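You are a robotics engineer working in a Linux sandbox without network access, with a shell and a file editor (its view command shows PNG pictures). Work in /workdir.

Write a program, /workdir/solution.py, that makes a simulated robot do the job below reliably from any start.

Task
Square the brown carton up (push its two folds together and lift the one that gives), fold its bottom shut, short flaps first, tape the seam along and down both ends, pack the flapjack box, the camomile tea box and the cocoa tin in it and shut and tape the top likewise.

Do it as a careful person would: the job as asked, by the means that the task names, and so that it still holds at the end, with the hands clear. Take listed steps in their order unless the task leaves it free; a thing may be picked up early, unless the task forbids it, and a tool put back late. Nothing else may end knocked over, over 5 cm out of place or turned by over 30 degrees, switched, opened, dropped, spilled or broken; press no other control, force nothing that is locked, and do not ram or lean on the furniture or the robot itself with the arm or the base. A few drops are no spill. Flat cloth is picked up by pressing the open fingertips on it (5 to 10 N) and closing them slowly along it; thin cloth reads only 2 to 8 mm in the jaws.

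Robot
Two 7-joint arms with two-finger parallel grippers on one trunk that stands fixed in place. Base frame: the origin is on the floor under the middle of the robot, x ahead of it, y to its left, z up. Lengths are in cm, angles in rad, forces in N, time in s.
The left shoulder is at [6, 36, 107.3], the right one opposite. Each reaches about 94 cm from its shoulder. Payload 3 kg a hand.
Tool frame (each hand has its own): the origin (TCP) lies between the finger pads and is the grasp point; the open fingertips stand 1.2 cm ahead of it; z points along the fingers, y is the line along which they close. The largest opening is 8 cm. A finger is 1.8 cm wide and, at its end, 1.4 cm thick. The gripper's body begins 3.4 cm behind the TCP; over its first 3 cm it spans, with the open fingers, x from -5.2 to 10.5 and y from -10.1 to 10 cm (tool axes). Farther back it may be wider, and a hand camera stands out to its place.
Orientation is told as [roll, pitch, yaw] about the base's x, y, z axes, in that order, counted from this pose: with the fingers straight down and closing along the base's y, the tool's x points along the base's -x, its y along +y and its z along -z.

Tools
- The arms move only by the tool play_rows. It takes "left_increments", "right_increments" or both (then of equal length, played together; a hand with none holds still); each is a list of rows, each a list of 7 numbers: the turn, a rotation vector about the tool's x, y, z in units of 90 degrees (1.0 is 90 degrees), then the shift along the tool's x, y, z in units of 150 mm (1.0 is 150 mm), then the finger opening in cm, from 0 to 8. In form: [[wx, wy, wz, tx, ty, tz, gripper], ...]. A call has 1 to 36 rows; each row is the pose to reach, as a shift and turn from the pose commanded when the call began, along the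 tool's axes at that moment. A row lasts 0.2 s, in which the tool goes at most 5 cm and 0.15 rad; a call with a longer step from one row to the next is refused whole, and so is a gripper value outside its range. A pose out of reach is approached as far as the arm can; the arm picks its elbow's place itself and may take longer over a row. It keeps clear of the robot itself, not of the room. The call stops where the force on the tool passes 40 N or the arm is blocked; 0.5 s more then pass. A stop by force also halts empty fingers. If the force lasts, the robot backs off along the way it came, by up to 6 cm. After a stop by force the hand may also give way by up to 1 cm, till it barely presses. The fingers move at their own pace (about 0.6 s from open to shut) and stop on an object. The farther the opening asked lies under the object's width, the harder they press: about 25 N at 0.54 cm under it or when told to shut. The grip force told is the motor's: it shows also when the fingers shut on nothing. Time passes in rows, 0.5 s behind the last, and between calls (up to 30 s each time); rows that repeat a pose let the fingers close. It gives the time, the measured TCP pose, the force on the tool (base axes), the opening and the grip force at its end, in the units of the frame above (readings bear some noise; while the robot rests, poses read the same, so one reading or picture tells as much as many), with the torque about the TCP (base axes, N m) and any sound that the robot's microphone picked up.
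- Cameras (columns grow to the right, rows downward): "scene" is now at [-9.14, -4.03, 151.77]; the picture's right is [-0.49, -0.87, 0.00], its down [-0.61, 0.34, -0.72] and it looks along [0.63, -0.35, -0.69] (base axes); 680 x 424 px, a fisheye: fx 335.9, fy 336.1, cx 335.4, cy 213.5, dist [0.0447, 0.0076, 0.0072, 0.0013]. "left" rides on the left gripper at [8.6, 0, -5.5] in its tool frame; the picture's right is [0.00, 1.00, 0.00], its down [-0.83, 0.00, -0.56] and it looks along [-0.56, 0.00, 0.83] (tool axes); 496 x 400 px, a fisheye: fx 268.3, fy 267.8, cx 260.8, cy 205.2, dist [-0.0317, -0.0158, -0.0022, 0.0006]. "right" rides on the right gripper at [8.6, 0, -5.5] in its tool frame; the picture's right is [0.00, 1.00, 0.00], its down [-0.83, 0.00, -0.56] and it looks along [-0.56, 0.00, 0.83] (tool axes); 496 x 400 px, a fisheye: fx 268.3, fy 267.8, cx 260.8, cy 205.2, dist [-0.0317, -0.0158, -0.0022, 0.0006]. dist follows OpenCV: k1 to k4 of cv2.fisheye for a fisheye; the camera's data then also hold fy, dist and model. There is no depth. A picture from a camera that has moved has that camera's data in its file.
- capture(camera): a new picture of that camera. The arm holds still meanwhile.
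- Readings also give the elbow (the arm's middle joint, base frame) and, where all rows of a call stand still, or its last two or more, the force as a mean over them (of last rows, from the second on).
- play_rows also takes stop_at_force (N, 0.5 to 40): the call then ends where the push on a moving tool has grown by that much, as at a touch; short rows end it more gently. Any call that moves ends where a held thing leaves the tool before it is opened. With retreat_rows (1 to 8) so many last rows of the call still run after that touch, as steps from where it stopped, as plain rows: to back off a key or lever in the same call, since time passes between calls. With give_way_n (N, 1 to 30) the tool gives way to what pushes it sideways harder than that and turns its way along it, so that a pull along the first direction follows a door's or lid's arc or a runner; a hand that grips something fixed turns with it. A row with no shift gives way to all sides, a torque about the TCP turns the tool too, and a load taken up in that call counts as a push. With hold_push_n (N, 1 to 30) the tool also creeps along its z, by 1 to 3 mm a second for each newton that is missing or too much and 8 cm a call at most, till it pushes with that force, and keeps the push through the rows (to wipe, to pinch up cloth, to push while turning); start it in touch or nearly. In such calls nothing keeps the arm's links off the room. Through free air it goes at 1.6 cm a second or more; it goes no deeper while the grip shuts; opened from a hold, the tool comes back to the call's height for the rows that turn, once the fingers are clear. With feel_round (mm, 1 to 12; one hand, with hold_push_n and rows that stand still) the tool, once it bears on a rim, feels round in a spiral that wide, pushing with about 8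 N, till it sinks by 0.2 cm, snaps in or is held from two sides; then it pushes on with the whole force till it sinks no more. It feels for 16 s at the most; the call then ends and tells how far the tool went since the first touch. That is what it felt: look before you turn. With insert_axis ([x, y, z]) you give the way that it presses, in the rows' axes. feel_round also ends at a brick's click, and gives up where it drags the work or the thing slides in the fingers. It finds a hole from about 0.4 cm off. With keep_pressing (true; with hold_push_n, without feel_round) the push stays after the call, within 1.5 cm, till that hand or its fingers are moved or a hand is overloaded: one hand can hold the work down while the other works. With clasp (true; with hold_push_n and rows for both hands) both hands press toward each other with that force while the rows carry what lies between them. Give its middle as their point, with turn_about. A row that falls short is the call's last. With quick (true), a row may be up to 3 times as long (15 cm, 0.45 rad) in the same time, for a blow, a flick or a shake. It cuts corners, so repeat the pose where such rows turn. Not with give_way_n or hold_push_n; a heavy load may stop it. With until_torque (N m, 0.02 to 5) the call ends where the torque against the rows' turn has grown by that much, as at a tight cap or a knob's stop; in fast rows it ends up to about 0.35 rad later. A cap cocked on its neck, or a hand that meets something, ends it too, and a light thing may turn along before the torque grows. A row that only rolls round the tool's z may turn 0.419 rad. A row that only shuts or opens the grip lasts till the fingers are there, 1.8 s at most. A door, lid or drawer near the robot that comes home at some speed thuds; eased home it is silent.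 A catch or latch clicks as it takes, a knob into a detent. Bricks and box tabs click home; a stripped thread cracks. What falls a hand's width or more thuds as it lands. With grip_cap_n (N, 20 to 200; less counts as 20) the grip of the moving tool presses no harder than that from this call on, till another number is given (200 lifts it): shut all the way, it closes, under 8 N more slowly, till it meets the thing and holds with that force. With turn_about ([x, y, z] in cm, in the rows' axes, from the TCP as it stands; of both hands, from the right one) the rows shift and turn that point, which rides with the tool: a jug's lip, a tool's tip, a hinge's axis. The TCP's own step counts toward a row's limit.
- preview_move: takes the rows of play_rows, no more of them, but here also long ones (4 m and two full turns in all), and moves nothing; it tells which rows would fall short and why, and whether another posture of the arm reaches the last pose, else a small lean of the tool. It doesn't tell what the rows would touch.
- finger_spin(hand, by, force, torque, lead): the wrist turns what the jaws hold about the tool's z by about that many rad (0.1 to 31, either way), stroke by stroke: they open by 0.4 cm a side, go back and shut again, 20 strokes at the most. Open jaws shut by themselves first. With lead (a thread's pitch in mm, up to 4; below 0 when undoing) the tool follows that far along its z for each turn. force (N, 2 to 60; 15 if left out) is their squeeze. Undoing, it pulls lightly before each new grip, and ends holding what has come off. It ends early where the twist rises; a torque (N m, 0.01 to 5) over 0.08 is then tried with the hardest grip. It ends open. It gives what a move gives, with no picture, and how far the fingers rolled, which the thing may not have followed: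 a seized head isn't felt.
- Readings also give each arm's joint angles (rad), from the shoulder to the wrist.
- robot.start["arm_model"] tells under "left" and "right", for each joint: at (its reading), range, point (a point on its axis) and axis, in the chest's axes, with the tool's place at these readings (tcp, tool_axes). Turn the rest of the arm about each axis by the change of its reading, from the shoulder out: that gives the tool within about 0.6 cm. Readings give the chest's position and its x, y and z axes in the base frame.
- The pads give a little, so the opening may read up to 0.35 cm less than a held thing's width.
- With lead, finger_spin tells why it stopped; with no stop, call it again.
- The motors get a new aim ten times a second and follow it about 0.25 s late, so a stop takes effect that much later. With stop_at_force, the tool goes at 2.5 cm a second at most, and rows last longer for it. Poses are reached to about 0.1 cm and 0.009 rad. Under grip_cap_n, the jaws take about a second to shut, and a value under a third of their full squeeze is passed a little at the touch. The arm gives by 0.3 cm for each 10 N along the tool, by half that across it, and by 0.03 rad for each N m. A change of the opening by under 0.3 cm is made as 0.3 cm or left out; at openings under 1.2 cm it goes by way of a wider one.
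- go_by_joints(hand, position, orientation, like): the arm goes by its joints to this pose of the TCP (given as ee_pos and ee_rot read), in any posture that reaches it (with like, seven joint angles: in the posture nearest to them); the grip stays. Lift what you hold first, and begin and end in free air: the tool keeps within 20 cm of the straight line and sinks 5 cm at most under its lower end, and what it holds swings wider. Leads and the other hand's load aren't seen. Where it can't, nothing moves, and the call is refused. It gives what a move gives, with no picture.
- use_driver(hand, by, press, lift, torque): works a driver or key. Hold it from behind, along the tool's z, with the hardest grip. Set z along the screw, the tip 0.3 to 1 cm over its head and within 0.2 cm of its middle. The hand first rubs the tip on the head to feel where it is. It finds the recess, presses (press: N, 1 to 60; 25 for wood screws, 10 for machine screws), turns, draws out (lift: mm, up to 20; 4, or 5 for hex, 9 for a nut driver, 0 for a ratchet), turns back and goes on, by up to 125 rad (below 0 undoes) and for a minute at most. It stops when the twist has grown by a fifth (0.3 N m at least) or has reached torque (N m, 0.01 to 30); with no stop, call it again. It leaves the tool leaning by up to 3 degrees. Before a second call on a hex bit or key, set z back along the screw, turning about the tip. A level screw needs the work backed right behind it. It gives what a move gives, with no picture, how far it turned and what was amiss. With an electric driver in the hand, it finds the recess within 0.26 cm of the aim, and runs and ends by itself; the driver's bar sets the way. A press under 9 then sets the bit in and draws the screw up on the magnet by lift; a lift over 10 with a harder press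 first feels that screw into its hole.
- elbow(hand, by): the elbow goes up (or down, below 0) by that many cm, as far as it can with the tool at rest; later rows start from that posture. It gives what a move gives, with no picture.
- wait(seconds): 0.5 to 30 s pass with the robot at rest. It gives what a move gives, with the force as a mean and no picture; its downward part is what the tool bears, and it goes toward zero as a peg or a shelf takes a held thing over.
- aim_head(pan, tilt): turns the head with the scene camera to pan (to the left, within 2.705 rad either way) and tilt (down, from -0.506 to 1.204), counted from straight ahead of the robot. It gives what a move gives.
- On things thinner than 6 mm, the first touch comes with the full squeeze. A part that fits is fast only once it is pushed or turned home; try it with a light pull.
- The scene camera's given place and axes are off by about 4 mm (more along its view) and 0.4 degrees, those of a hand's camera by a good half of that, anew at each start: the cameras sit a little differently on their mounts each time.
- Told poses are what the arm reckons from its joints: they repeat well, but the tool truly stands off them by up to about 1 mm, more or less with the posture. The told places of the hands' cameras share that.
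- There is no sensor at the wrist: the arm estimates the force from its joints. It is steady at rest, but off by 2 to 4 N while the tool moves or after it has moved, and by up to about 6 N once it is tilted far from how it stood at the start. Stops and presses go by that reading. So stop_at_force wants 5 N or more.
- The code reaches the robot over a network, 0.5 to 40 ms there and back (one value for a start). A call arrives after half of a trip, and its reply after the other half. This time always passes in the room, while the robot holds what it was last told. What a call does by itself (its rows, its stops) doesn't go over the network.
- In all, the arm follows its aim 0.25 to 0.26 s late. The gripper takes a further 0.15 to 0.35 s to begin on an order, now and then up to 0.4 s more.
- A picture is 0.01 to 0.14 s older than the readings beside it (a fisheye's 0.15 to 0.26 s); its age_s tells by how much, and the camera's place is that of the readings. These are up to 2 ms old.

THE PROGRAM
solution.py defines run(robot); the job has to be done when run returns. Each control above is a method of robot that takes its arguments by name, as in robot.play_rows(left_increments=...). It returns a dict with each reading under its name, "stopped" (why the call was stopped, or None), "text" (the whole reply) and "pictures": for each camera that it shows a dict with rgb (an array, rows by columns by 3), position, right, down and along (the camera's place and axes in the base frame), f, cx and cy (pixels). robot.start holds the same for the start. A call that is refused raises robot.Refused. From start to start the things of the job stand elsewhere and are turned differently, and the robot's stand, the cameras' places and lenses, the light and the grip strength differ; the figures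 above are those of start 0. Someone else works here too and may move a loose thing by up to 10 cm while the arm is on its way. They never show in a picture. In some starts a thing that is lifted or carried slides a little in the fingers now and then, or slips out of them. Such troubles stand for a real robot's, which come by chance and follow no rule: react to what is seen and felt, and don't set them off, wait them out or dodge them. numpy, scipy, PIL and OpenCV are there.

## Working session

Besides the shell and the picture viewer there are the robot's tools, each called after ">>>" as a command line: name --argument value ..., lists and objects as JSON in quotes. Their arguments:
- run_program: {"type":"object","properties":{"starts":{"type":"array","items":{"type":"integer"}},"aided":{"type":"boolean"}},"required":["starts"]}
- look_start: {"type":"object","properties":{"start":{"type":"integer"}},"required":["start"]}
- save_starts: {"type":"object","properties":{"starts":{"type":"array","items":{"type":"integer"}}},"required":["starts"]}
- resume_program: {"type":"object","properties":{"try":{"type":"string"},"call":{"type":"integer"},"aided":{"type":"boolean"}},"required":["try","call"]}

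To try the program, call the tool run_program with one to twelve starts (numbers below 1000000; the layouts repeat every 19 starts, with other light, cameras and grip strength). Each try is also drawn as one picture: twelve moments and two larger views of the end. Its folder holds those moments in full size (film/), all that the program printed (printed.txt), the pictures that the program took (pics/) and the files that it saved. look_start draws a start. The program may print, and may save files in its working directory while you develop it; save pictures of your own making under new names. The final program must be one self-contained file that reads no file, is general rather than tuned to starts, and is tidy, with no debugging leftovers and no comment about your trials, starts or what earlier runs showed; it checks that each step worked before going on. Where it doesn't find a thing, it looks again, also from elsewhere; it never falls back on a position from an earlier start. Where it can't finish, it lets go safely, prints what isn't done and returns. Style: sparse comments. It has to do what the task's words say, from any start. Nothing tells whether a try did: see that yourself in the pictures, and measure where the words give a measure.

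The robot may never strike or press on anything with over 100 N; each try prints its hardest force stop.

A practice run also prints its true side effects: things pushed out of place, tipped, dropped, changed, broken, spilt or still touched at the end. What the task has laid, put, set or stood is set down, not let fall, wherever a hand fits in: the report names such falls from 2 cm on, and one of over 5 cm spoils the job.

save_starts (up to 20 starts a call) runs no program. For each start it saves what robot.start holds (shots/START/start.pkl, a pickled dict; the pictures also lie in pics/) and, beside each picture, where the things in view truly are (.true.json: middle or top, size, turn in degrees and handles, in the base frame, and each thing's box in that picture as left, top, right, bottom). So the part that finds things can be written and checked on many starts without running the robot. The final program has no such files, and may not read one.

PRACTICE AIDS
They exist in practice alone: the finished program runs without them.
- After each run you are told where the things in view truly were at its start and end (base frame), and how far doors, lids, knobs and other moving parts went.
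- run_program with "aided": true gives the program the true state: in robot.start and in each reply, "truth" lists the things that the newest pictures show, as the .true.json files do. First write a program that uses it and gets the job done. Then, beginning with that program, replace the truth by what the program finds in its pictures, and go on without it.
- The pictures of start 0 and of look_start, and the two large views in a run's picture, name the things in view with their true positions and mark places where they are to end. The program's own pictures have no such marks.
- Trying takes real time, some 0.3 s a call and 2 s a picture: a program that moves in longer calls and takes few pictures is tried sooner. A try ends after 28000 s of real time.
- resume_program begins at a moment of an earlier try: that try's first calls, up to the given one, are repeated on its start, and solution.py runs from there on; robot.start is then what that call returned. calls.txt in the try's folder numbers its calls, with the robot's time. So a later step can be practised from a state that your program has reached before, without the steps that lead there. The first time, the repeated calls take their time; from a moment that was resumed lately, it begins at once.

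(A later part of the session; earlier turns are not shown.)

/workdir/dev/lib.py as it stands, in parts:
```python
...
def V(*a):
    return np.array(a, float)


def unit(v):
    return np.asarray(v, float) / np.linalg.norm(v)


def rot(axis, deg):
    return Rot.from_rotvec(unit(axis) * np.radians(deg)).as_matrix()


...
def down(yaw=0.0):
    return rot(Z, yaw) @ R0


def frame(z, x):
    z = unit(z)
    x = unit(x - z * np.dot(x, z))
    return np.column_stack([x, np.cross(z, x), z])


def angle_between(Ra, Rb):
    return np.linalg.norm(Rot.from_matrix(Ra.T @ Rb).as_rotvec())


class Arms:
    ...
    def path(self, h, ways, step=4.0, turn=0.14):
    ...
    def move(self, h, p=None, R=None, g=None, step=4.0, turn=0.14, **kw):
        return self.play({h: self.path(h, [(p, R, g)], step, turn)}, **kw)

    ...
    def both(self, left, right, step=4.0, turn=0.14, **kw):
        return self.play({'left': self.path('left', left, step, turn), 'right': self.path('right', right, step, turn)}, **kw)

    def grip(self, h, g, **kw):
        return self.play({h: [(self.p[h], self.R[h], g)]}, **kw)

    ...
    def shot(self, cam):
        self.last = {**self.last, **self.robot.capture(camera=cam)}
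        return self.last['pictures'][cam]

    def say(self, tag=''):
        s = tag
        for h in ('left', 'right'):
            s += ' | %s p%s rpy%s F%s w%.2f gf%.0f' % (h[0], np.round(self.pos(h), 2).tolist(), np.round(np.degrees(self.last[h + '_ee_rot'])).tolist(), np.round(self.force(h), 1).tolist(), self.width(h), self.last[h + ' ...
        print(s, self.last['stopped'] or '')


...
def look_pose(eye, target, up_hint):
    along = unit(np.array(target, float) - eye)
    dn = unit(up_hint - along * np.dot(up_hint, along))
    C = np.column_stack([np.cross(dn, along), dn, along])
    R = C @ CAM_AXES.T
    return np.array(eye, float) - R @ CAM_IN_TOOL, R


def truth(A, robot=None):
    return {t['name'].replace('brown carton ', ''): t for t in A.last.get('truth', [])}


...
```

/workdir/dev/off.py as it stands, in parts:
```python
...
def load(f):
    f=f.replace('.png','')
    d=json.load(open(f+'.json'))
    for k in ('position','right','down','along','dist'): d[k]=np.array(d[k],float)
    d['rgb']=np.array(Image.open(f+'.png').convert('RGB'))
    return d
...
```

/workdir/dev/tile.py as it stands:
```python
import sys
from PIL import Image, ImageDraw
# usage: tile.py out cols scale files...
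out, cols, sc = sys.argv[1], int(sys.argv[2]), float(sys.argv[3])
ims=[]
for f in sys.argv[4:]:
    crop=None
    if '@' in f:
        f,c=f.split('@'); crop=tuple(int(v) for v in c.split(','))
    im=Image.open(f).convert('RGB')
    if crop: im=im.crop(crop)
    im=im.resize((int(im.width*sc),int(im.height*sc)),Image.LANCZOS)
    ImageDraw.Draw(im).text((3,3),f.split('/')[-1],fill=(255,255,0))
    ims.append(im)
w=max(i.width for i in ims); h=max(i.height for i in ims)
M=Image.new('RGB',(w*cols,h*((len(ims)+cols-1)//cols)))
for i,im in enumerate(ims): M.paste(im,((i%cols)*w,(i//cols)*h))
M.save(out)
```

View /workdir/start0/pics/000_scene.png

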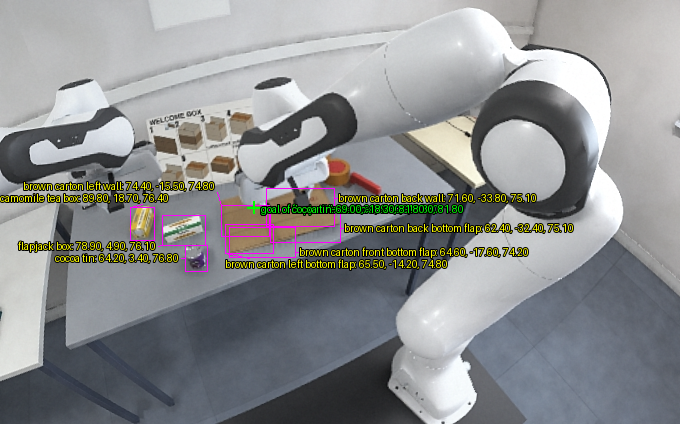

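```bash
cd /workdir; ls runs/015_start1 runs/015_start1/* | head -80; cat runs/015_start1/printed.txt; cat runs/015_start1/calls.txt | head -100; nproc; free -g; python3 -c "import mujoco" ; pip list 2>/dev/null | head -50
```

```text
runs/015_start1/calls.txt
runs/015_start1/film.png
runs/015_start1/printed.txt
runs/015_start1/solution.py

runs/015_start1:
calls.txt
film
film.png
pics
printed.txt
solution.py

runs/015_start1/film:
00_0s.png
01_15s.png
02_22s.png
03_30s.png
04_35s.png
05_38s.png
06_39s.png
07_42s.png
08_51s.png
09_55s.png
10_57s.png
11_59s.png

runs/015_start1/pics:
000_left.json
000_left.png
000_right.json
000_right.png
000_scene.json
000_scene.png
008_scene.json
008_scene.png
019_scene.json
019_scene.png
023_scene.json
023_scene.png
026_scene.json
026_scene.png
028_scene.json
028_scene.png
031_scene.json
031_scene.png
033_scene.json
033_scene.png
035_scene.json
035_scene.png
037_scene.json
037_scene.png
039_scene.json
039_scene.png
041_scene.json
041_scene.png
043_scene.json
043_scene.png
045_scene.json
045_scene.png
047_scene.json
047_scene.png
049_scene.json
049_scene.png
051_scene.json
051_scene.png
053_scene.json
053_scene.png
055_scene.json
055_scene.png
063_scene.json
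063_scene.png
065_scene.json
065_scene.png
067_scene.json
067_scene.png
069_scene.json
069_scene.png
071_scene.json
071_scene.png
 lw=2 ([65.9, -20.1, 74.2], -88.0, 0) FL [ 0.   0.9 -0.1] FR [-1.   4.3 -0.8]
30 lw=31 ([66.1, -20.2, 74.2], -88.0, 0) FL [-2.5 12.9 -0.4] FR [  0.  -11.6   4.4]
75 lw=77 rw=77 ([65.9, -20.2, 74.8], -88.0, 3) FL [-0.9  6.6  0. ] FR [ 0.1 -3.3  7.4]
92 lw=91 rw=91 ([66.0, -20.1, 74.2], -88.0, 0) FL [-2.3  6.6  1. ] FR [-2.6 -2.  18.6]
left off lw=91 rw=91 ([66.0, -20.1, 74.2], -88.0, 0) FL [-3.3  3.8  0.8] FR [-2.2 -1.4 18.2]
ready lw=91 rw=91 ([66.0, -20.1, 74.2], -88.0, 0) FL [-2.6  5.9  0.4] FR [-2.7 -1.  19.4]
10 lbf=2 lw=91 rw=91 ([66.0, -20.1, 74.2], -88.0, 0) FL [-3.8  6.6  0. ] FR [-2.1 -1.2 18.4]
30 lbf=16 lw=90 rw=90 ([66.0, -20.1, 74.2], -88.0, 0) FL [-3.2 12.1  0.4] FR [-2.4 -3.9 19.8]
50 lbf=38 lw=90 rw=90 ([66.0, -20.2, 74.2], -88.0, 0) FL [-4.8 16.1  1.6] FR [-1.7 -4.7 18.8]
70 lbf=63 lw=90 rw=90 ([66.0, -20.2, 74.2], -88.0, 0) FL [-6.6 13.6  1.9] FR [-1.6 -4.5 19.4]
SHORT left [ 58.3 -13.   80.8] [ 57.6 -12.6  80.7] 6 ['n: row 2 (row 2: joint 5 at its end (1 is at the shoulder); short by 0.7 cm and 0.105 rad)']
90 bbf=2 lbf=72 lw=91 ([66.2, -20.2, 74.2], -88.0, 0) FL [-7.6  7.9  1.9] FR [ 2.2 -1.5 16.7]
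SHORT left [ 59.1 -13.3  80.8] [ 57.6 -12.6  80.7] 11 ['n: row 1 (row 1: joint 5 at its end (1 is at the shoulder); short by 0.8 cm and 0.087 rad)']
100 bbf=2 lbf=72 lw=91 ([66.2, -20.2, 74.2], -89.0, 0) FL [-8.7  9.6  0.9] FR [ 2.7 -1.9 17.7]
SHORT left [ 59.9 -13.3  80.8] [ 58.1 -12.6  80.6] 11 ['n: row 1 (row 1: joint 5 at its end (1 is at the shoulder); short by 0.4 cm and 0.052 rad)']
110 bbf=4 lbf=75 lw=91 ([66.4, -20.2, 74.2], -89.0, 0) FL [-8.2  6.5  0.4] FR [ 2.2  0.9 16.8]
SHORT left [ 58.3 -13.   80.8] [ 58.1 -12.8  80.6] 3 ['n: row 1 (row 1: joint 2, 5 at its end (1 is at the shoulder); short by 0.5 cm and 0.052 rad)']
90 bbf=4 lbf=73 lw=91 ([66.5, -20.2, 74.2], -90.0, 0) FL [-7.   8.2  0.4] FR [ 0.9  2.7 17.8]
70 bbf=2 lbf=60 lw=91 ([66.5, -20.2, 74.2], -90.0, 0) FL [-4.6  7.7 -1.2] FR [ 0.4  1.2 17.5]
50 bbf=2 lbf=43 lw=91 ([66.5, -20.2, 74.2], -90.0, 0) FL [-3.2  7.5  0.8] FR [ 0.3  1.3 17.1]
30 bbf=2 lbf=39 lw=91 ([66.5, -20.2, 74.2], -90.0, 0) FL [-3.8  5.2  0.5] FR [-0.9  1.2 17.6]
0 bbf=2 lbf=39 lw=91 ([66.5, -20.2, 74.2], -90.0, 0) FL [-2.2  6.9  2.2] FR [ 0.3  1.2 17. ]
SHORT left [ 58.3 -13.   80.8] [ 57.9 -12.6  80.8] 6 ['n: row 2 (row 2: joint 5 at its end (1 is at the shoulder); short by 0.7 cm and 0.105 rad)']
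SHORT left [ 59.5 -13.3  80.8] [ 57.9 -12.6  80.8] 11 ['n: row 1 (row 1: joint 5 at its end (1 is at the shoulder); short by 0.8 cm and 0.087 rad)']
r bbf=2 lbf=64 lw=90 ([66.9, -20.3, 74.2], -92.0, 0) FL [-4.2  8.7  0.6] FR [-0.4 -0.3 -1. ]
r bbf=2 lbf=53 lw=86 rw=86 ([67.3, -20.7, 74.2], -94.0, 0) FL [-2.6  6.5  0.6] FR [-0.9  0.7 -1.6]
SHORT left [ 58.3 -13.   80.8] [ 58.  -12.7  80.8] 5 ['n: row 1 (row 1: joint 5 at its end (1 is at the shoulder); short by 0.5 cm and 0.087 rad)']
90 bbf=2 fbf=-1 lbf=53 lw=86 rw=86 ([67.4, -20.7, 74.2], -94.0, 1) FL [-3.9  7.   1.5] FR [-0.8  0.4 -1.9]
70 bbf=2 fbf=-1 lbf=53 lw=86 rw=86 ([67.4, -20.7, 74.2], -94.0, 1) FL [-3.3  5.6  1.8] FR [-0.8  0.4 -1.7]
50 bbf=2 fbf=-1 lbf=53 lw=86 rw=86 ([67.4, -20.7, 74.2], -94.0, 1) FL [-2.5  6.7  0.9] FR [-0.8  0.6 -1.6]
30 bbf=2 fbf=-1 lbf=53 lw=86 rw=86 ([67.4, -20.7, 74.2], -94.0, 1) FL [-3.5  5.8 -0.4] FR [-0.6  0.4 -1.5]
0 bbf=2 fbf=-1 lbf=53 lw=86 rw=86 ([67.4, -20.7, 74.2], -94.0, 1) FL [-3.2  5.1  0.9] FR [-0.5  1.1 -1.2]
1 1.2 s aim_head
2 3.1 s play_rows
3 4.0 s play_rows
4 5.2 s play_rows
5 6.5 s play_rows
6 9.6 s play_rows
7 9.7 s capture
8 13.4 s play_rows
9 15.5 s play_rows
10 16.4 s play_rows
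11 18.0 s play_rows
12 18.9 s play_rows
13 19.8 s play_rows
14 20.8 s play_rows
15 21.9 s play_rows
16 21.9 s capture
17 23.3 s play_rows
18 24.7 s play_rows
19 26.1 s play_rows
20 26.1 s capture
21 27.3 s play_rows
22 28.2 s play_rows
23 28.2 s capture
24 29.9 s play_rows
25 30.0 s capture
26 31.5 s play_rows
27 32.7 s play_rows
28 32.7 s capture
29 33.7 s play_rows
30 33.7 s capture
31 34.6 s play_rows
32 34.7 s capture
33 35.6 s play_rows
34 35.7 s capture
35 36.6 s play_rows
36 36.6 s capture
37 37.6 s play_rows
38 37.6 s capture
39 38.4 s play_rows
40 38.4 s capture
41 39.2 s play_rows
42 39.2 s capture
43 40.0 s play_rows
44 40.1 s capture
45 41.0 s play_rows
46 41.0 s capture
47 42.0 s play_rows
48 42.0 s capture
49 43.0 s play_rows
50 43.0 s capture
51 44.3 s play_rows
52 44.3 s capture
53 45.6 s play_rows
54 46.5 s play_rows
55 47.6 s play_rows
56 48.5 s play_rows
57 49.2 s play_rows
58 50.6 s play_rows
59 50.6 s capture
60 53.4 s play_rows
61 53.4 s capture
62 54.9 s play_rows
63 54.9 s capture
64 55.9 s play_rows
65 55.9 s capture
66 56.9 s play_rows
67 56.9 s capture
68 57.9 s play_rows
69 57.9 s capture
70 59.0 s play_rows
71 59.1 s capture
2
               total        used        free      shared  buff/cache   available
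Mem:               3           0           3           0           0           3
Swap:              0           0           0
```

View /workdir/runs/015_start1/film.png

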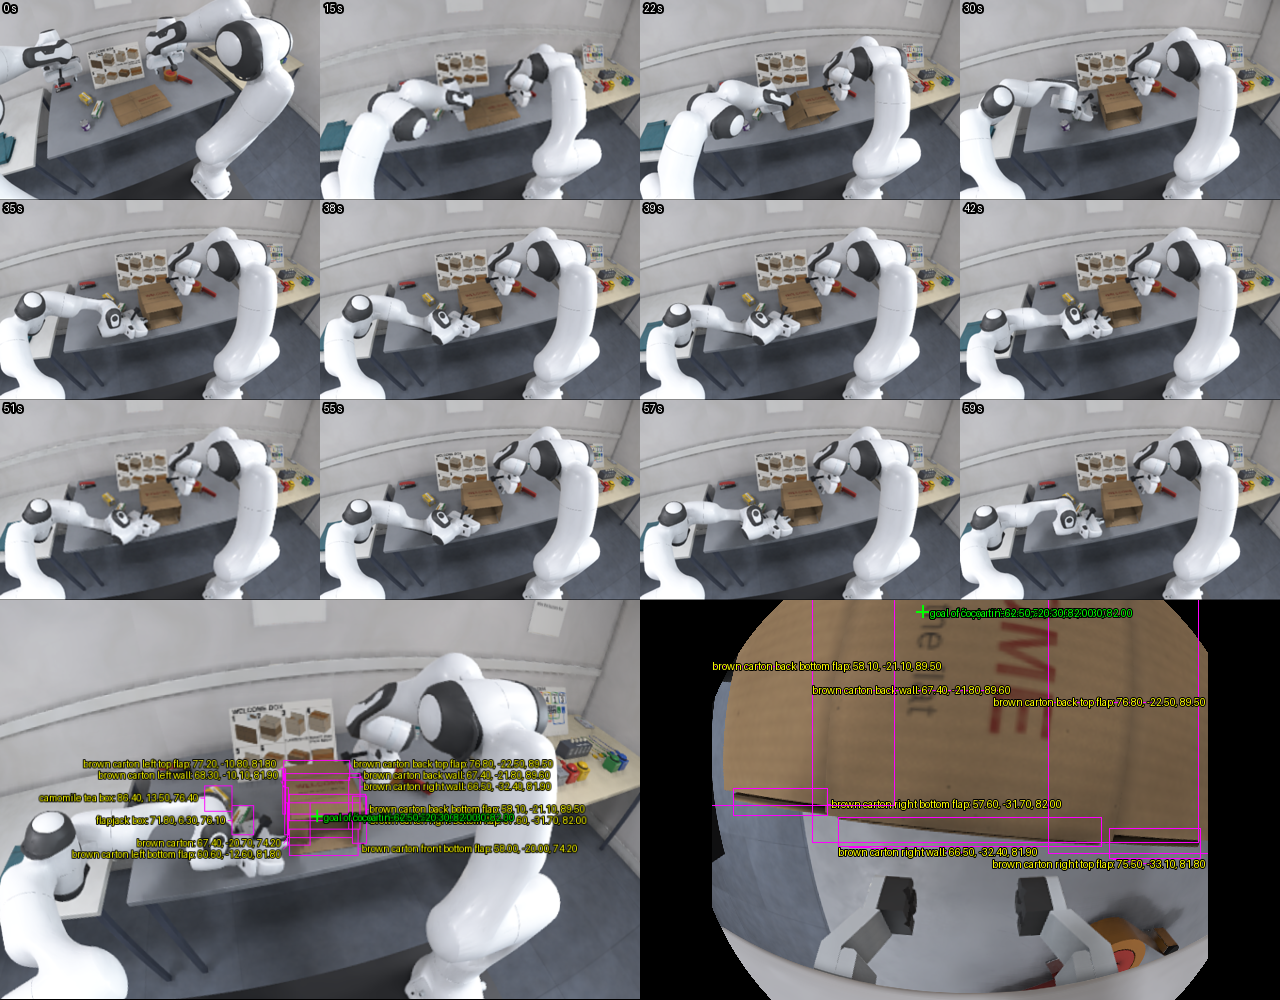

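```bash
cd /workdir; python3 - <<'E'
import pickle, numpy as np
s=pickle.load(open('shots/1/start.pkl','rb'))
for k,v in s.items():
    if k!='pictures': print(k, v)
E
python3 --version; python3 -c "import scipy, cv2, numpy; print(scipy.__version__, cv2.__version__, numpy.__version__)"; python3 -c "import matplotlib; print(matplotlib.__version__)"; which gcc
```

```text
stopped None
text clock: 0.0
left_ee_pos: [66.62, 16.03, 107.2]
left_ee_rot: [0.0, 0.0, 0.0]
left_contact_force: [0.0, 0.0, 0.0]
left_torque: [0.0, 0.0, 0.0]
left_width: 8.02
left_grip_force: 0.0
left_joint angles: [0.229, 0.274, 0.099, 1.703, -0.03, 1.166, 0.337]
left_elbow: [21.91, 31.49, 135.5]
right_ee_pos: [55.53, -35.79, 104.86]
right_ee_rot: [0.0, 0.0, 0.0]
right_contact_force: [0.0, 0.0, 0.0]
right_torque: [0.0, 0.0, 0.0]
right_width: 8.02
right_grip_force: 0.1
right_joint angles: [-0.007, -0.129, 0.012, 2.279, 0.002, 0.991, 0.003]
right_elbow: [10.11, -35.91, 139.69]
chest position: [0.01, 0.0, 107.3]
chest axes: [[1.0, -0.0002, 0.0], [0.0002, 1.0, 0.0], [0.0, 0.0, 1.0]]
head pan, tilt: [-0.426, 0.77]
clock 0.0
left_ee_pos [66.62, 16.03, 107.2]
left_ee_rot [0.0, 0.0, 0.0]
left_contact_force [0.0, 0.0, 0.0]
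left_torque [0.0, 0.0, 0.0]
left_width 8.02
left_grip_force 0.0
left_joint angles [0.229, 0.274, 0.099, 1.703, -0.03, 1.166, 0.337]
left_elbow [21.91, 31.49, 135.5]
right_ee_pos [55.53, -35.79, 104.86]
right_ee_rot [0.0, 0.0, 0.0]
right_contact_force [0.0, 0.0, 0.0]
right_torque [0.0, 0.0, 0.0]
right_width 8.02
right_grip_force 0.1
right_joint angles [-0.007, -0.129, 0.012, 2.279, 0.002, 0.991, 0.003]
right_elbow [10.11, -35.91, 139.69]
chest position [0.01, 0.0, 107.3]
chest axes [[1.0, -0.0002, 0.0], [0.0002, 1.0, 0.0], [0.0, 0.0, 1.0]]
head pan, tilt [-0.426, 0.77]
arm_model {'left': {'at': [0.22864, 0.27471, 0.10018, 1.70327, -0.02967, 1.16518, 0.33632], 'range': [[-2.86234, 2.86234], [-1.72788, 1.72788], [-2.86234, 2.86234], [0.10472, 3.03687], [-2.86234, 2.86234], [-0.57596, 3.12414], [-3.64774, 2.07694]], 'point': [[6.0, 36.0, 0.0], [6.0, 36.0, 0.0], [14.35, 34.06, 30.41], [21.86, 31.46, 28.19], [58.31, 18.96, 20.6], [58.31, 18.96, 20.6], [66.62, 16.06, 9.9]], 'axis': [[0.0, 0.0, -1.0], [0.2266, 0.974, 0.0], [-0.2643, 0.0615, -0.9625], [0.3192, 0.9473, -0.0271], [-0.8672, 0.3035, 0.3948], [0.3304, 0.9439, 0.0001], [0.0001, -0.0002, 1.0]], 'slides': [False, False, False, False, False, False, False], 'tcp': [66.62, 16.06, -0.1], 'tool_axes': [[-1.0, 0.0003, 0.0001], [0.0003, 1.0, 0.0002], [-0.0001, 0.0002, -1.0]]}, 'right': {'at': [-0.0075, -0.12933, 0.01187, 2.2801, 0.00175, 0.9917, 0.00349], 'range': [[-2.86234, 2.86234], [-1.72788, 1.72788], [-2.86234, 2.86234], [0.10472, 3.03687], [-2.86234, 2.86234], [-0.57596, 3.12414], [-3.64774, 2.07694]], 'point': [[6.0, -36.0, 0.0], [6.0, -36.0, 0.0], [1.92, -35.97, 31.34], [10.1, -35.93, 32.4], [46.75, -35.79, 18.26], [46.75, -35.79, 18.26], [55.54, -35.77, 7.56]], 'axis': [[0.0, 0.0, 1.0], [0.0075, 1.0, 0.0], [-0.129, 0.001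, 0.9916], [-0.0044, 1.0, -0.0015], [0.8365, 0.0028, -0.5479], [-0.0034, 1.0, 0.0], [-0.0007, 0.0, -1.0]], 'slides': [False, False, False, False, False, False, False], 'tcp': [55.53, -35.77, -2.44], 'tool_axes': [[-1.0, 0.0002, 0.0007], [0.0002, 1.0, 0.0], [-0.0007, 0.0, -1.0]]}}
Python 3.13.15
1.16.1 4.12.0 2.3.5Traceback (most recent call last):
  File "<string>", line 1, in <module>
    import matplotlib; print(matplotlib.__version__)
    ^^^^^^^^^^^^^^^^^
ModuleNotFoundError: No module named 'matplotlib'
which: no gcc in (/usr/local/sbin:/usr/local/bin:/usr/sbin:/usr/bin:/sbin:/bin)
```

```bash
cd /workdir; for r in runs/00[2-7]*; do echo $r $(ls $r/pics/*.png | xargs -n1 basename | tr '\n' ' '); done; ls /tmp/*.png pics
```

```text
runs/002_start0 000_left.png 000_right.png 000_scene.png 005_right.png 007_right.png 009_right.png 012_right.png 014_scene.png
runs/003_start0 000_left.png 000_right.png 000_scene.png 007_right.png 012_right.png 016_right.png 021_right.png 026_right.png 030_right.png 035_right.png 040_right.png 044_right.png
runs/004_start0 000_left.png 000_right.png 000_scene.png 005_left.png 007_left.png 010_left.png 012_left.png 014_left.png 018_left.png 019_scene.png
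runs/005_start0 000_left.png 000_right.png 000_scene.png 003_right.png 007_right.png 010_right.png 014_right.png 018_right.png 020_left.png 023_left.png 025_left.png 028_left.png 029_scene.png
runs/006_start0 000_left.png 000_right.png 000_scene.png 003_right.png 029_right.png 032_right.png 036_right.png 039_right.png
runs/007_start0 000_left.png 000_right.png 000_scene.png 005_scene.png
/tmp/a.png
/tmp/m_right0.png
/tmp/m_right1.png
/tmp/m_scene0.png
/tmp/m_scene1.png

pics:
```

```bash
cd /workdir; python3 dev/tile.py /tmp/a.png 3 1.0 runs/003_start0/pics/0{07,12,16,21,26,30}_right.png runs/005_start0/pics/0{20,23,25}_left.png
```

```text
(no output)
```

View /tmp/a.png

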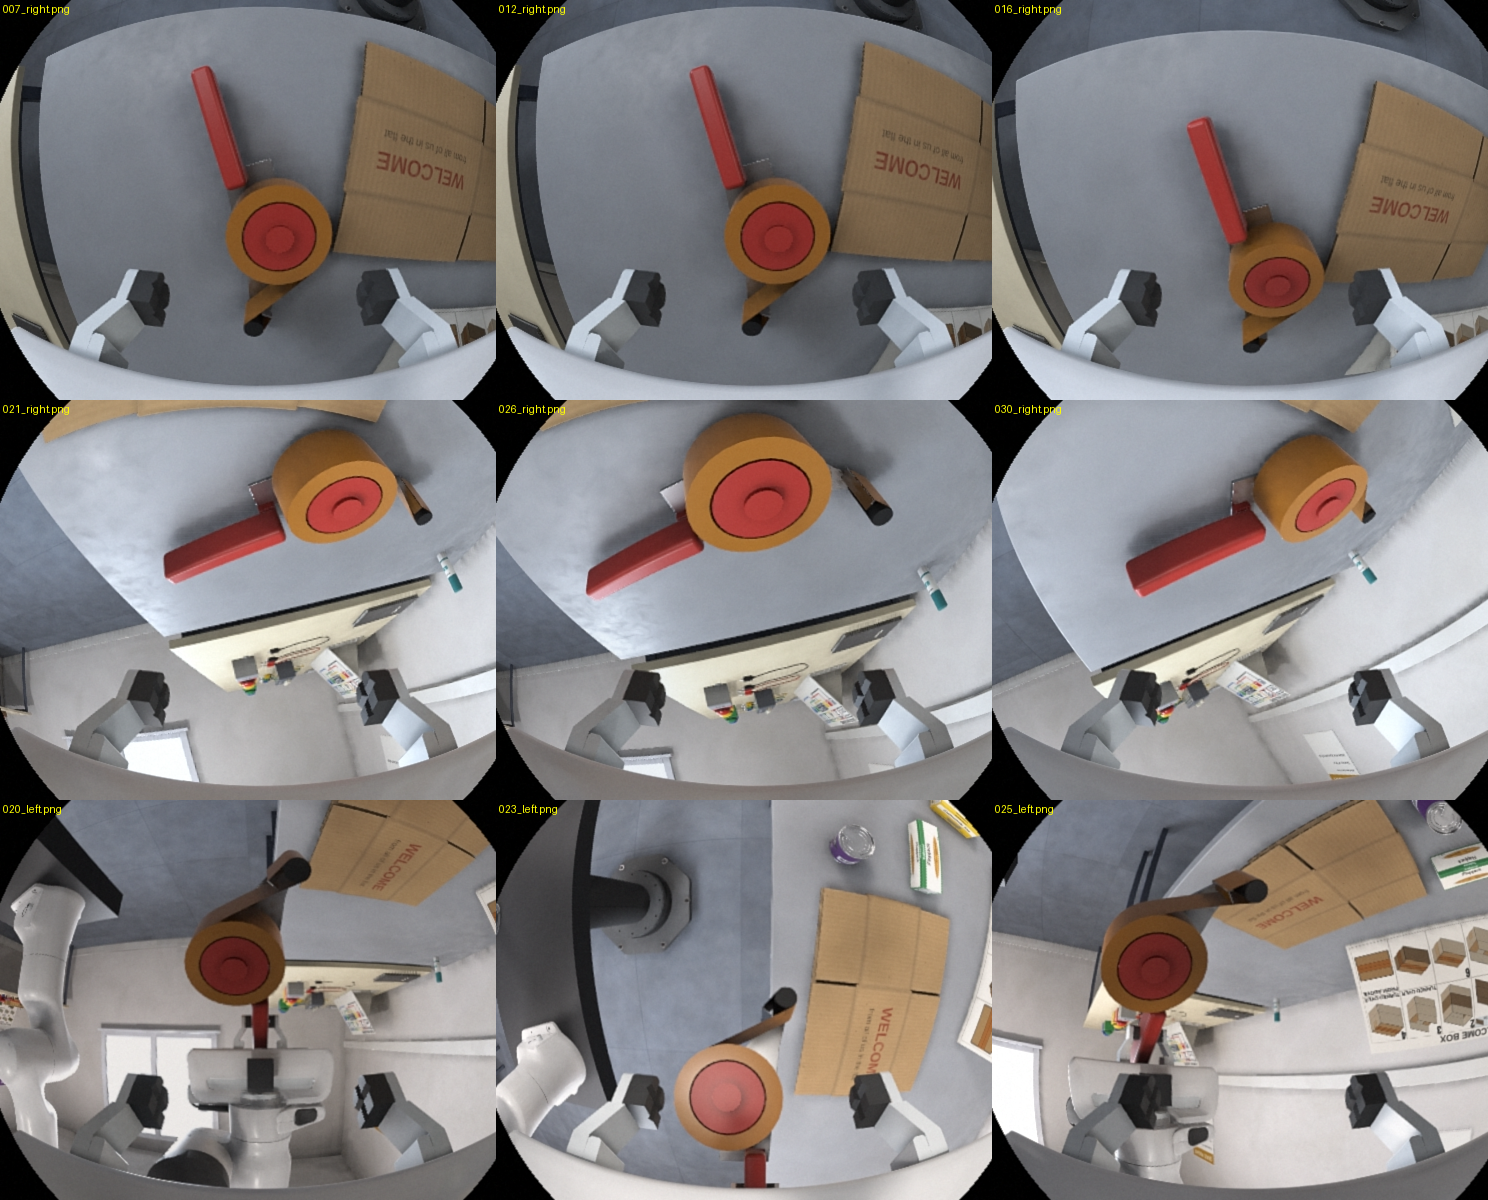

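```bash
cd /workdir; cat > dev/kin.py <<'E'
import pickle, sys
sys.path.insert(0,'/workdir/dev')
from lib import *
S=pickle.load(open('/workdir/shots/1/start.pkl','rb'))
M=S['arm_model']; CH=V(0,0,107.3)
def rv(a,t):
    K=np.array([[0,-a[2],a[1]],[a[2],0,-a[0]],[-a[1],a[0],0]])
    return np.eye(3)+np.sin(t)*K+(1-np.cos(t))*K@K
class Kin:
    def __init__(s,h):
        m=M[h]; s.h=h
        s.at=np.array(m['at']); s.rng=np.array(m['range']); s.pt=np.array(m['point'])+CH
        s.ax=np.array([unit(a) for a in m['axis']]); s.tcp=np.array(m['tcp'])+CH
        s.R=Rot.from_matrix(np.array(m['tool_axes']).T).as_matrix()
    def fk(s,q,full=False):
        R=np.eye(3); t=np.zeros(3); P=[];Ax=[]
        for i in range(7):
            P.append(R@s.pt[i]+t); Ax.append(R@s.ax[i])
            Ri=rv(s.ax[i],q[i]-s.at[i]); t=R@(s.pt[i]-Ri@s.pt[i])+t; R=R@Ri
        p=R@s.tcp+t; Rt=R@s.R
        return (p,Rt,np.array(P),np.array(Ax)) if full else (p,Rt)
    def ik(s,p,R,q0,pull=None,it=80,margin=0.08):
        q=np.array(q0,float); lo,hi=s.rng[:,0]+margin,s.rng[:,1]-margin
        for k in range(it):
            pp,RR,P,Ax=s.fk(q,True)
            e=np.r_[(p-pp)/30,Rot.from_matrix(R@RR.T).as_rotvec()]
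            J=np.vstack([np.cross(Ax,pp-P).T/30,Ax.T])
            Ji=J.T@np.linalg.inv(J@J.T+1e-3*np.eye(6))
            dq=Ji@e
            if k<it-10:
                u=(2*q-lo-hi)/(hi-lo); g=-0.25*u**7
                if pull is not None: g=g+0.1*(pull-q)
                dq+=(np.eye(7)-Ji@J)@g
            n=np.abs(dq).max()
            if n>0.3: dq*=0.3/n
            q=np.clip(q+dq,lo,hi)
        pp,RR=s.fk(q)
        return q,np.linalg.norm(p-pp),np.degrees(angle_between(R,RR))
    def margin(s,q): return np.minimum(q-s.rng[:,0],s.rng[:,1]-q)
    def sols(s,p,R,n=24,seed=0):
        rg=np.random.default_rng(seed); out=[]
        for i in range(n):
            q0=s.at if i==0 else rg.uniform(s.rng[:,0],s.rng[:,1])*0.7+0.3*s.rng.mean(1)
            q,e,a=s.ik(p,R,q0)
            if e<0.1 and a<0.5 and all(np.abs(q-o).max()>0.5 for o in out): out.append(q)
        return out
    def show(s,q,tag=''):
        p,R,P,_=s.fk(q,True)
        print(tag,s.h[0],'q',np.round(q,2),'m%.2f@%d'%(s.margin(q).min(),s.margin(q).argmin()+1),'elbow',np.round(P[3]),'wrist',np.round(P[4]))
K={h:Kin(h) for h in ('left','right')}
E
cat > /tmp/t.py <<'E'
import sys; sys.path.insert(0,'/workdir/dev')
from kin import *
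k=K['right']
for p,R in [(V(66,-25,94),frame(X,Z)),(V(66,-25,100),frame(unit(X+Y),Z)),(V(66,-15,100),frame(Y,Z))]:
    print(p)
    for q in k.sols(p,R): k.show(q)
E
time python3 /tmp/t.py
```

```text
[ 66. -25.  94.]
 r q [ 1.03  0.44 -0.75  2.39 -2.78  1.09  0.14] m0.08@5 elbow [ 21. -23. 133.] wrist [ 45. -24. 103.]
 r q [ 1.54  0.97 -1.2   2.34 -2.67  0.85  0.64] m0.19@5 elbow [ 14.  -8. 123.] wrist [ 45. -20. 101.]
[ 66. -25. 100.]
 r q [-0.23  0.24  0.21  2.34  2.23  1.16  0.4 ] m0.63@5 elbow [ 21. -38. 136.] wrist [ 49. -37. 108.]
 r q [-0.99  0.43  1.    2.31  2.12  0.94  0.26] m0.73@4 elbow [ 21. -47. 134.] wrist [ 50. -38. 109.]
 r q [ 1.84 -1.01 -1.74  2.24  1.99  0.45 -0.04] m0.72@2 elbow [ 21. -60. 123.] wrist [ 52. -40. 109.]
 r q [-2.07 -0.49  2.03  2.39  2.45  1.48  0.66] m0.41@5 elbow [ 21. -24. 133.] wrist [ 48. -36. 107.]
 r q [-1.29  0.98  1.39  2.24  1.99  0.48 -0.02] m0.75@2 elbow [ 21. -60. 124.] wrist [ 51. -40. 109.]
[ 66. -15. 100.]
 r q [-0.12  0.53  0.15  1.91  1.53  1.51  0.71] m1.13@4 elbow [ 29. -38. 130.] wrist [ 60. -36. 107.]
 r q [-0.65  0.68  0.78  1.92  1.26  1.23  0.75] m1.04@2 elbow [ 29. -46. 128.] wrist [ 60. -36. 106.]
 r q [ 0.41  0.58 -0.47  1.91  1.74  1.75  0.72] m1.12@5 elbow [ 29. -30. 130.] wrist [ 60. -36. 107.]
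 r q [-2.22 -0.93  2.03  1.94  2.17  2.15  0.86] m0.64@1 elbow [ 29. -19. 123.] wrist [ 59. -36. 106.]
 r q [ 2.14 -1.12 -1.88  1.97  0.75  0.84  0.97] m0.60@2 elbow [ 29. -57. 119.] wrist [ 59. -36. 105.]
real	0m1.521s
user	0m1.554s
sys	0m0.076s
```

```bash
cd /workdir
cat > dev/e3.py <<'E'
ROLLER = V(-18.5,-3.6,0)
def gun_pose(P, zdir, lean):
    # lean>0: handle leads
    R = frame(zdir, Z); R = rot(zdir, -lean) @ R
    return P - R @ ROLLER, R
def show(A, tag, cam='left'):
    A.say(tag); A.shot(cam)
def run(robot):
    A = Arms(robot)
    robot.aim_head(pan=-0.3, tilt=0.75)
    yaw=28; u=rot(Z,yaw)@X; v=np.cross(Z,u)
    g=V(81.9,-57.9,76.9)-4.4*u-1.5*v
    pl,Rl=look_pose(V(78,-8,90),V(67,-31,79),-Z)
    A.both([(V(60,10,105),),(pl,Rl)],[(g+Z*12,down(yaw),6.0)])
    A.move('right',g,step=2)
    A.grip('right',0.0); A.say('gripped')
    A.move('right',g+Z*22,step=2)
    zd=unit(X+Y); d=unit(Y-X)
    P=V(71,-36,76.4)
    p,R=gun_pose(P+Z*6,zd,15)
    print(R@X)
    A.move('right',p,R,step=2,turn=0.1); show(A,'above'); A.shot('scene'); A.shot('right')
    A.move('right',*gun_pose(P+Z*1,zd,15),step=1); robot.wait(seconds=1); show(A,'near')
    for k in (0.3,0,-0.3,-0.6):
        A.move('right',*gun_pose(P+Z*k,zd,15),step=0.3); show(A,'k%s'%k)
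    for s in (1,2,4,6,9,12):
        A.move('right',*gun_pose(P-Z*0.6+d*s,zd,15),step=0.5); print(A.last['text'][-200:] if s==4 else ''); show(A,'s%s'%s)
    print([ (k,t) for k,t in truth(A).items() if 'tape' in k])
    A.move('right',*gun_pose(P+Z*3+d*14,zd,15),step=0.5); show(A,'up'); A.shot('scene')
E
cat dev/lib.py dev/e3.py > solution.py; cat > /tmp/t.py <<'E'
import sys; sys.path.insert(0,'/workdir/dev')
from kin import *
pl,Rl=look_pose(V(78,-8,90),V(67,-31,79),-Z); print(pl,Rl)
for q in K['left'].sols(pl,Rl): K['left'].show(q)
E
python3 /tmp/t.py
```

```text
[ 74.96682224 -14.34209894  82.59813445] [[ 0.08176435 -0.90213422 -0.42363715]
 [ 0.17096182  0.4314555  -0.88578677]
 [ 0.98187914  0.          0.18950819]]
```

```bash
cd /workdir; sed -i 's/look_pose(V(78,-8,90),V(67,-31,79),-Z)/look_pose(V(74,-6,92),V(67,-31,79),Z)/' dev/e3.py;  cat dev/lib.py dev/e3.py > solution.py; cat > /tmp/t.py <<'E'
import sys; sys.path.insert(0,'/workdir/dev')
from kin import *
pl,Rl=look_pose(V(74,-6,92),V(67,-31,79),Z); print(pl,Rl)
for q in K['left'].sols(pl,Rl): K['left'].show(q)
E
python3 /tmp/t.py
```

```text
[ 71.25255034 -15.81232021  91.38364585] [[ 0.23550617  0.96296402 -0.13129028]
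 [ 0.84109348 -0.26962993 -0.46889387]
 [-0.48692771  0.         -0.87344227]]
 l q [ 0.4   1.18  0.42  0.74  0.12  1.11 -1.34] m0.55@2 elbow [ 34.  20. 112.] wrist [ 66.  -2. 109.]
 l q [-2.22 -1.39  1.98  0.66  1.64  1.46 -1.58] m0.34@2 elbow [ 31.  15. 110.] wrist [ 65.  -4. 110.]
 l q [ 0.59  1.45 -0.27  0.19  0.76  1.38 -1.36] m0.09@4 elbow [ 34.  20. 103.] wrist [ 66.  -2. 109.]
 l q [ 0.72  1.19 -0.36  0.69  0.88  1.24 -1.53] m0.54@2 elbow [ 32.  17. 112.] wrist [ 66.  -3. 109.]
```

>>> run_program --starts '[1]' --aided true

```text
start 1: the program ran to its end; ended at 36 s after 35 calls; force stops 0; side effects: welcome gun is still touched; picture: runs/016_start1/film.png
truly, at the start (base frame, cm): brown carton middle [66.6, -15.1, 74.2], turned -87.0 degrees; flapjack box middle [71.8, 6.3, 76.1], turned 152.0 degrees; brown carton inside top [61.7, -15.3, 81.8], turned -87.0 degrees; camomile tea box middle [86.4, 13.5, 76.4], turned -152.0 degrees; cocoa tin middle [60.6, 16.3, 76.8], turned 78.0 degrees; brown carton back bottom flap middle [58.1, -30.5, 75.1], turned to 0.0 degrees (shut 90.0, open 0.0); brown carton back wall middle [67.5, -30.0, 75.1], turned to 178.0 degrees (shut 90.0, open 0.0); brown carton front bottom flap middle [57.3, -15.6, 74.2], turned to 0.0 degrees (shut 90.0, open 0.0); brown carton back top flap middle [76.8, -29.5, 75.1], turned to 0.0 degrees (shut 90.0, open 0.0); brown carton left bottom flap middle [57.5, -12.0, 74.8], turned to 0.0 degrees (shut 90.0, open 0.0); brown carton left wall middle [66.4, -11.5, 74.8], turned to 2.0 degrees (shut 90.0, open 0.0); brown carton front top flap middle [76.0, -14.5, 74.2], turned to 0.0 degrees (shut 90.0, open 0.0); brown carton left top flap middle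 [75.4, -11.0, 74.8], turned to 0.0 degrees (shut 90.0, open 0.0); red tape gun middle [81.9, -57.9, 76.9], turned 28.0 degrees
truly, at the end (base frame, cm): flapjack box middle [71.8, 6.3, 76.1], turned 152.0 degrees; brown carton inside top [61.7, -15.3, 81.8], turned -87.0 degrees; camomile tea box middle [86.4, 13.5, 76.4], turned -152.0 degrees; cocoa tin middle [60.6, 16.3, 76.8], turned 78.0 degrees; red tape gun middle [63.1, -26.2, 94.6], turned 6.0 degrees; brown carton left top flap middle [75.4, -11.0, 74.8], turned to 0.0 degrees (shut 90.0, open 0.0); brown carton left wall middle [66.4, -11.5, 74.8], turned to 2.0 degrees (shut 90.0, open 0.0); brown carton front top flap middle [76.0, -14.5, 74.2], turned to 0.0 degrees (shut 90.0, open 0.0); brown carton left bottom flap middle [57.5, -12.0, 74.8], turned to 0.0 degrees (shut 90.0, open 0.0); brown carton back wall middle [67.5, -30.0, 75.1], turned to 178.0 degrees (shut 90.0, open 0.0); brown carton back top flap middle [76.8, -29.5, 75.1], turned to 0.0 degrees (shut 90.0, open 0.0); brown carton front bottom flap middle [57.3, -15.6, 74.2], turned to 0.0 degrees (shut 90.0, open 0.0); brown carton back bottom flap middle [58.1, -30.5, 75.1], turned to 0.0 degrees (shut 90.0, open 0.0); carton leaflet middle [105.5, -16.2, 87.3], turned -94.0 degrees
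truly, parts that move: brown carton back bottom flap turns from 90 (shut) to 0 (open) degrees: 0 at the start, 0 to 0 on the way, 0 at the end; brown carton back wall turns from 90 (shut) to 0 (open) degrees: 178 at the start, 178 to 178 on the way, 178 at the end; brown carton front bottom flap turns from 90 (shut) to 0 (open) degrees: 0 at the start, 0 to 0 on the way, 0 at the end; brown carton back top flap turns from 90 (shut) to 0 (open) degrees: 0 at the start, 0 to 0 on the way, 0 at the end; brown carton left bottom flap turns from 90 (shut) to 0 (open) degrees: 0 at the start, 0 to 0 on the way, 0 at the end; brown carton left wall turns from 90 (shut) to 0 (open) degrees: 2 at the start, 2 to 2 on the way, 2 at the end; brown carton front top flap turns from 90 (shut) to 0 (open) degrees: 0 at the start, 0 to 0 on the way, 0 at the end; brown carton left top flap turns from 90 (shut) to 0 (open) degrees: 0 at the start, 0 to 0 on the way, 0 at the end
-1.9, 1.0, -0.6] w8.02 gf0 | r p[70.09, -35.1, 101.18] rpy[89.0, 75.0, -45.0] F[-1.6, -1.3, -1.2] w2.20 gf22 
near | l p[71.23, -15.74, 91.36] rpy[0.0, -29.0, -106.0] F[-1.6, 2.8, 0.6] w8.02 gf0 | r p[70.04, -35.05, 96.18] rpy[89.0, 75.0, -46.0] F[-2.8, -1.2, -2.5] w2.20 gf22 
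k0.3 | l p[71.23, -15.75, 91.35] rpy[0.0, -29.0, -106.0] F[-1.7, 2.9, 0.8] w8.02 gf0 | r p[70.08, -35.07, 95.48] rpy[89.0, 75.0, -46.0] F[-2.4, -3.8, -1.8] w2.20 gf22 
k0 | l p[71.22, -15.74, 91.35] rpy[0.0, -29.0, -106.0] F[-1.3, 3.0, 0.2] w8.02 gf0 | r p[70.08, -35.07, 95.19] rpy[89.0, 75.0, -46.0] F[-2.1, -2.4, -1.4] w2.20 gf22 
k-0.3 | l p[71.22, -15.74, 91.35] rpy[0.0, -29.0, -106.0] F[-1.4, 3.0, 0.3] w8.02 gf0 | r p[70.09, -35.08, 94.87] rpy[89.0, 75.0, -46.0] F[-1.6, -3.6, -1.4] w2.20 gf22 
k-0.6 | l p[71.22, -15.74, 91.35] rpy[0.0, -29.0, -106.0] F[-1.2, 3.0, 0.3] w8.02 gf0 | r p[70.1, -35.08, 94.62] rpy[89.0, 75.0, -46.0] F[-2.0, -4.3, 0.9] w2.20 gf22 

s1 | l p[71.21, -15.74, 91.36] rpy[0.0, -29.0, -106.0] F[-1.2, 3.0, 0.4] w8.02 gf0 | r p[69.35, -34.36, 94.64] rpy[90.0, 75.0, -45.0] F[-2.4, -3.5, 2.6] w2.20 gf22 

s2 | l p[71.21, -15.74, 91.36] rpy[0.0, -29.0, -106.0] F[-1.3, 2.8, 0.2] w8.02 gf0 | r p[68.62, -33.61, 94.66] rpy[91.0, 75.0, -45.0] F[-2.1, -3.4, 4.7] w2.20 gf22 
]
right joints allow a turn about the tool's z of: [2.094, -3.665]
chest position: [0.0, 0.0, 107.3]
chest axes: [[1.0, 0.0, 0.0001], [0.0, 1.0, 0.0], [-0.0001, 0.0, 1.0]]
head pan, tilt: [-0.3, 0.75]
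s4 | l p[71.21, -15.74, 91.36] rpy[0.0, -29.0, -106.0] F[-1.2, 2.8, 0.3] w8.02 gf0 | r p[67.21, -32.22, 94.69] rpy[91.0, 75.0, -44.0] F[-2.5, -3.1, 6.3] w2.20 gf22 

s6 | l p[71.21, -15.73, 91.36] rpy[0.0, -29.0, -106.0] F[-1.4, 3.0, 0.4] w8.02 gf0 | r p[65.8, -30.84, 94.75] rpy[91.0, 74.0, -44.0] F[-2.9, -3.9, 5.8] w2.20 gf22 

s9 | l p[71.21, -15.74, 91.36] rpy[0.0, -29.0, -106.0] F[-0.9, 2.7, -0.1] w8.02 gf0 | r p[63.7, -28.71, 94.78] rpy[92.0, 74.0, -44.0] F[-2.7, -2.9, 8.9] w2.20 gf22 

s12 | l p[71.21, -15.74, 91.36] rpy[0.0, -29.0, -106.0] F[-0.5, 2.9, 0.0] w8.02 gf0 | r p[61.65, -26.55, 94.76] rpy[92.0, 74.0, -44.0] F[-2.9, -2.6, 7.7] w2.20 gf22 
[('red tape gun', {'name': 'red tape gun', 'centre': [64.6, -27.6, 91.2], 'size': [30.7, 12.5, 5.8], 'yaw': 5.0, 'tilt': 107, 'foot_top_z': [74.6, 107.8], 'handles': [[59.7, -26.7, 99.3]]})]
up | l p[71.22, -15.75, 91.34] rpy[0.0, -29.0, -106.0] F[0.6, 1.9, 0.6] w8.02 gf0 | r p[60.19, -25.17, 98.14] rpy[89.0, 75.0, -46.0] F[-2.9, -2.1, -1.2] w2.20 gf22
```

```bash
cd /workdir; ls runs/016_start1/pics/*.png | xargs -n1 basename | tr '\n' ' '; P=runs/016_start1/pics; python3 dev/tile.py /tmp/a.png 3 1.0 $(ls $P/*_left.png | sed -n '2p;7p;9p;11p;13p;14p') $(ls $P/*_right.png | tail -1) $(ls $P/*_scene.png | tail -1)@100,20,596,420
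```

```text
000_left.png 000_right.png 000_scene.png 010_left.png 011_scene.png 012_right.png 015_left.png 017_left.png 020_left.png 022_left.png 024_left.png 026_left.png 028_left.png 031_left.png 033_left.png 035_left.png 038_left.png 040_left.png 041_scene.png 
```

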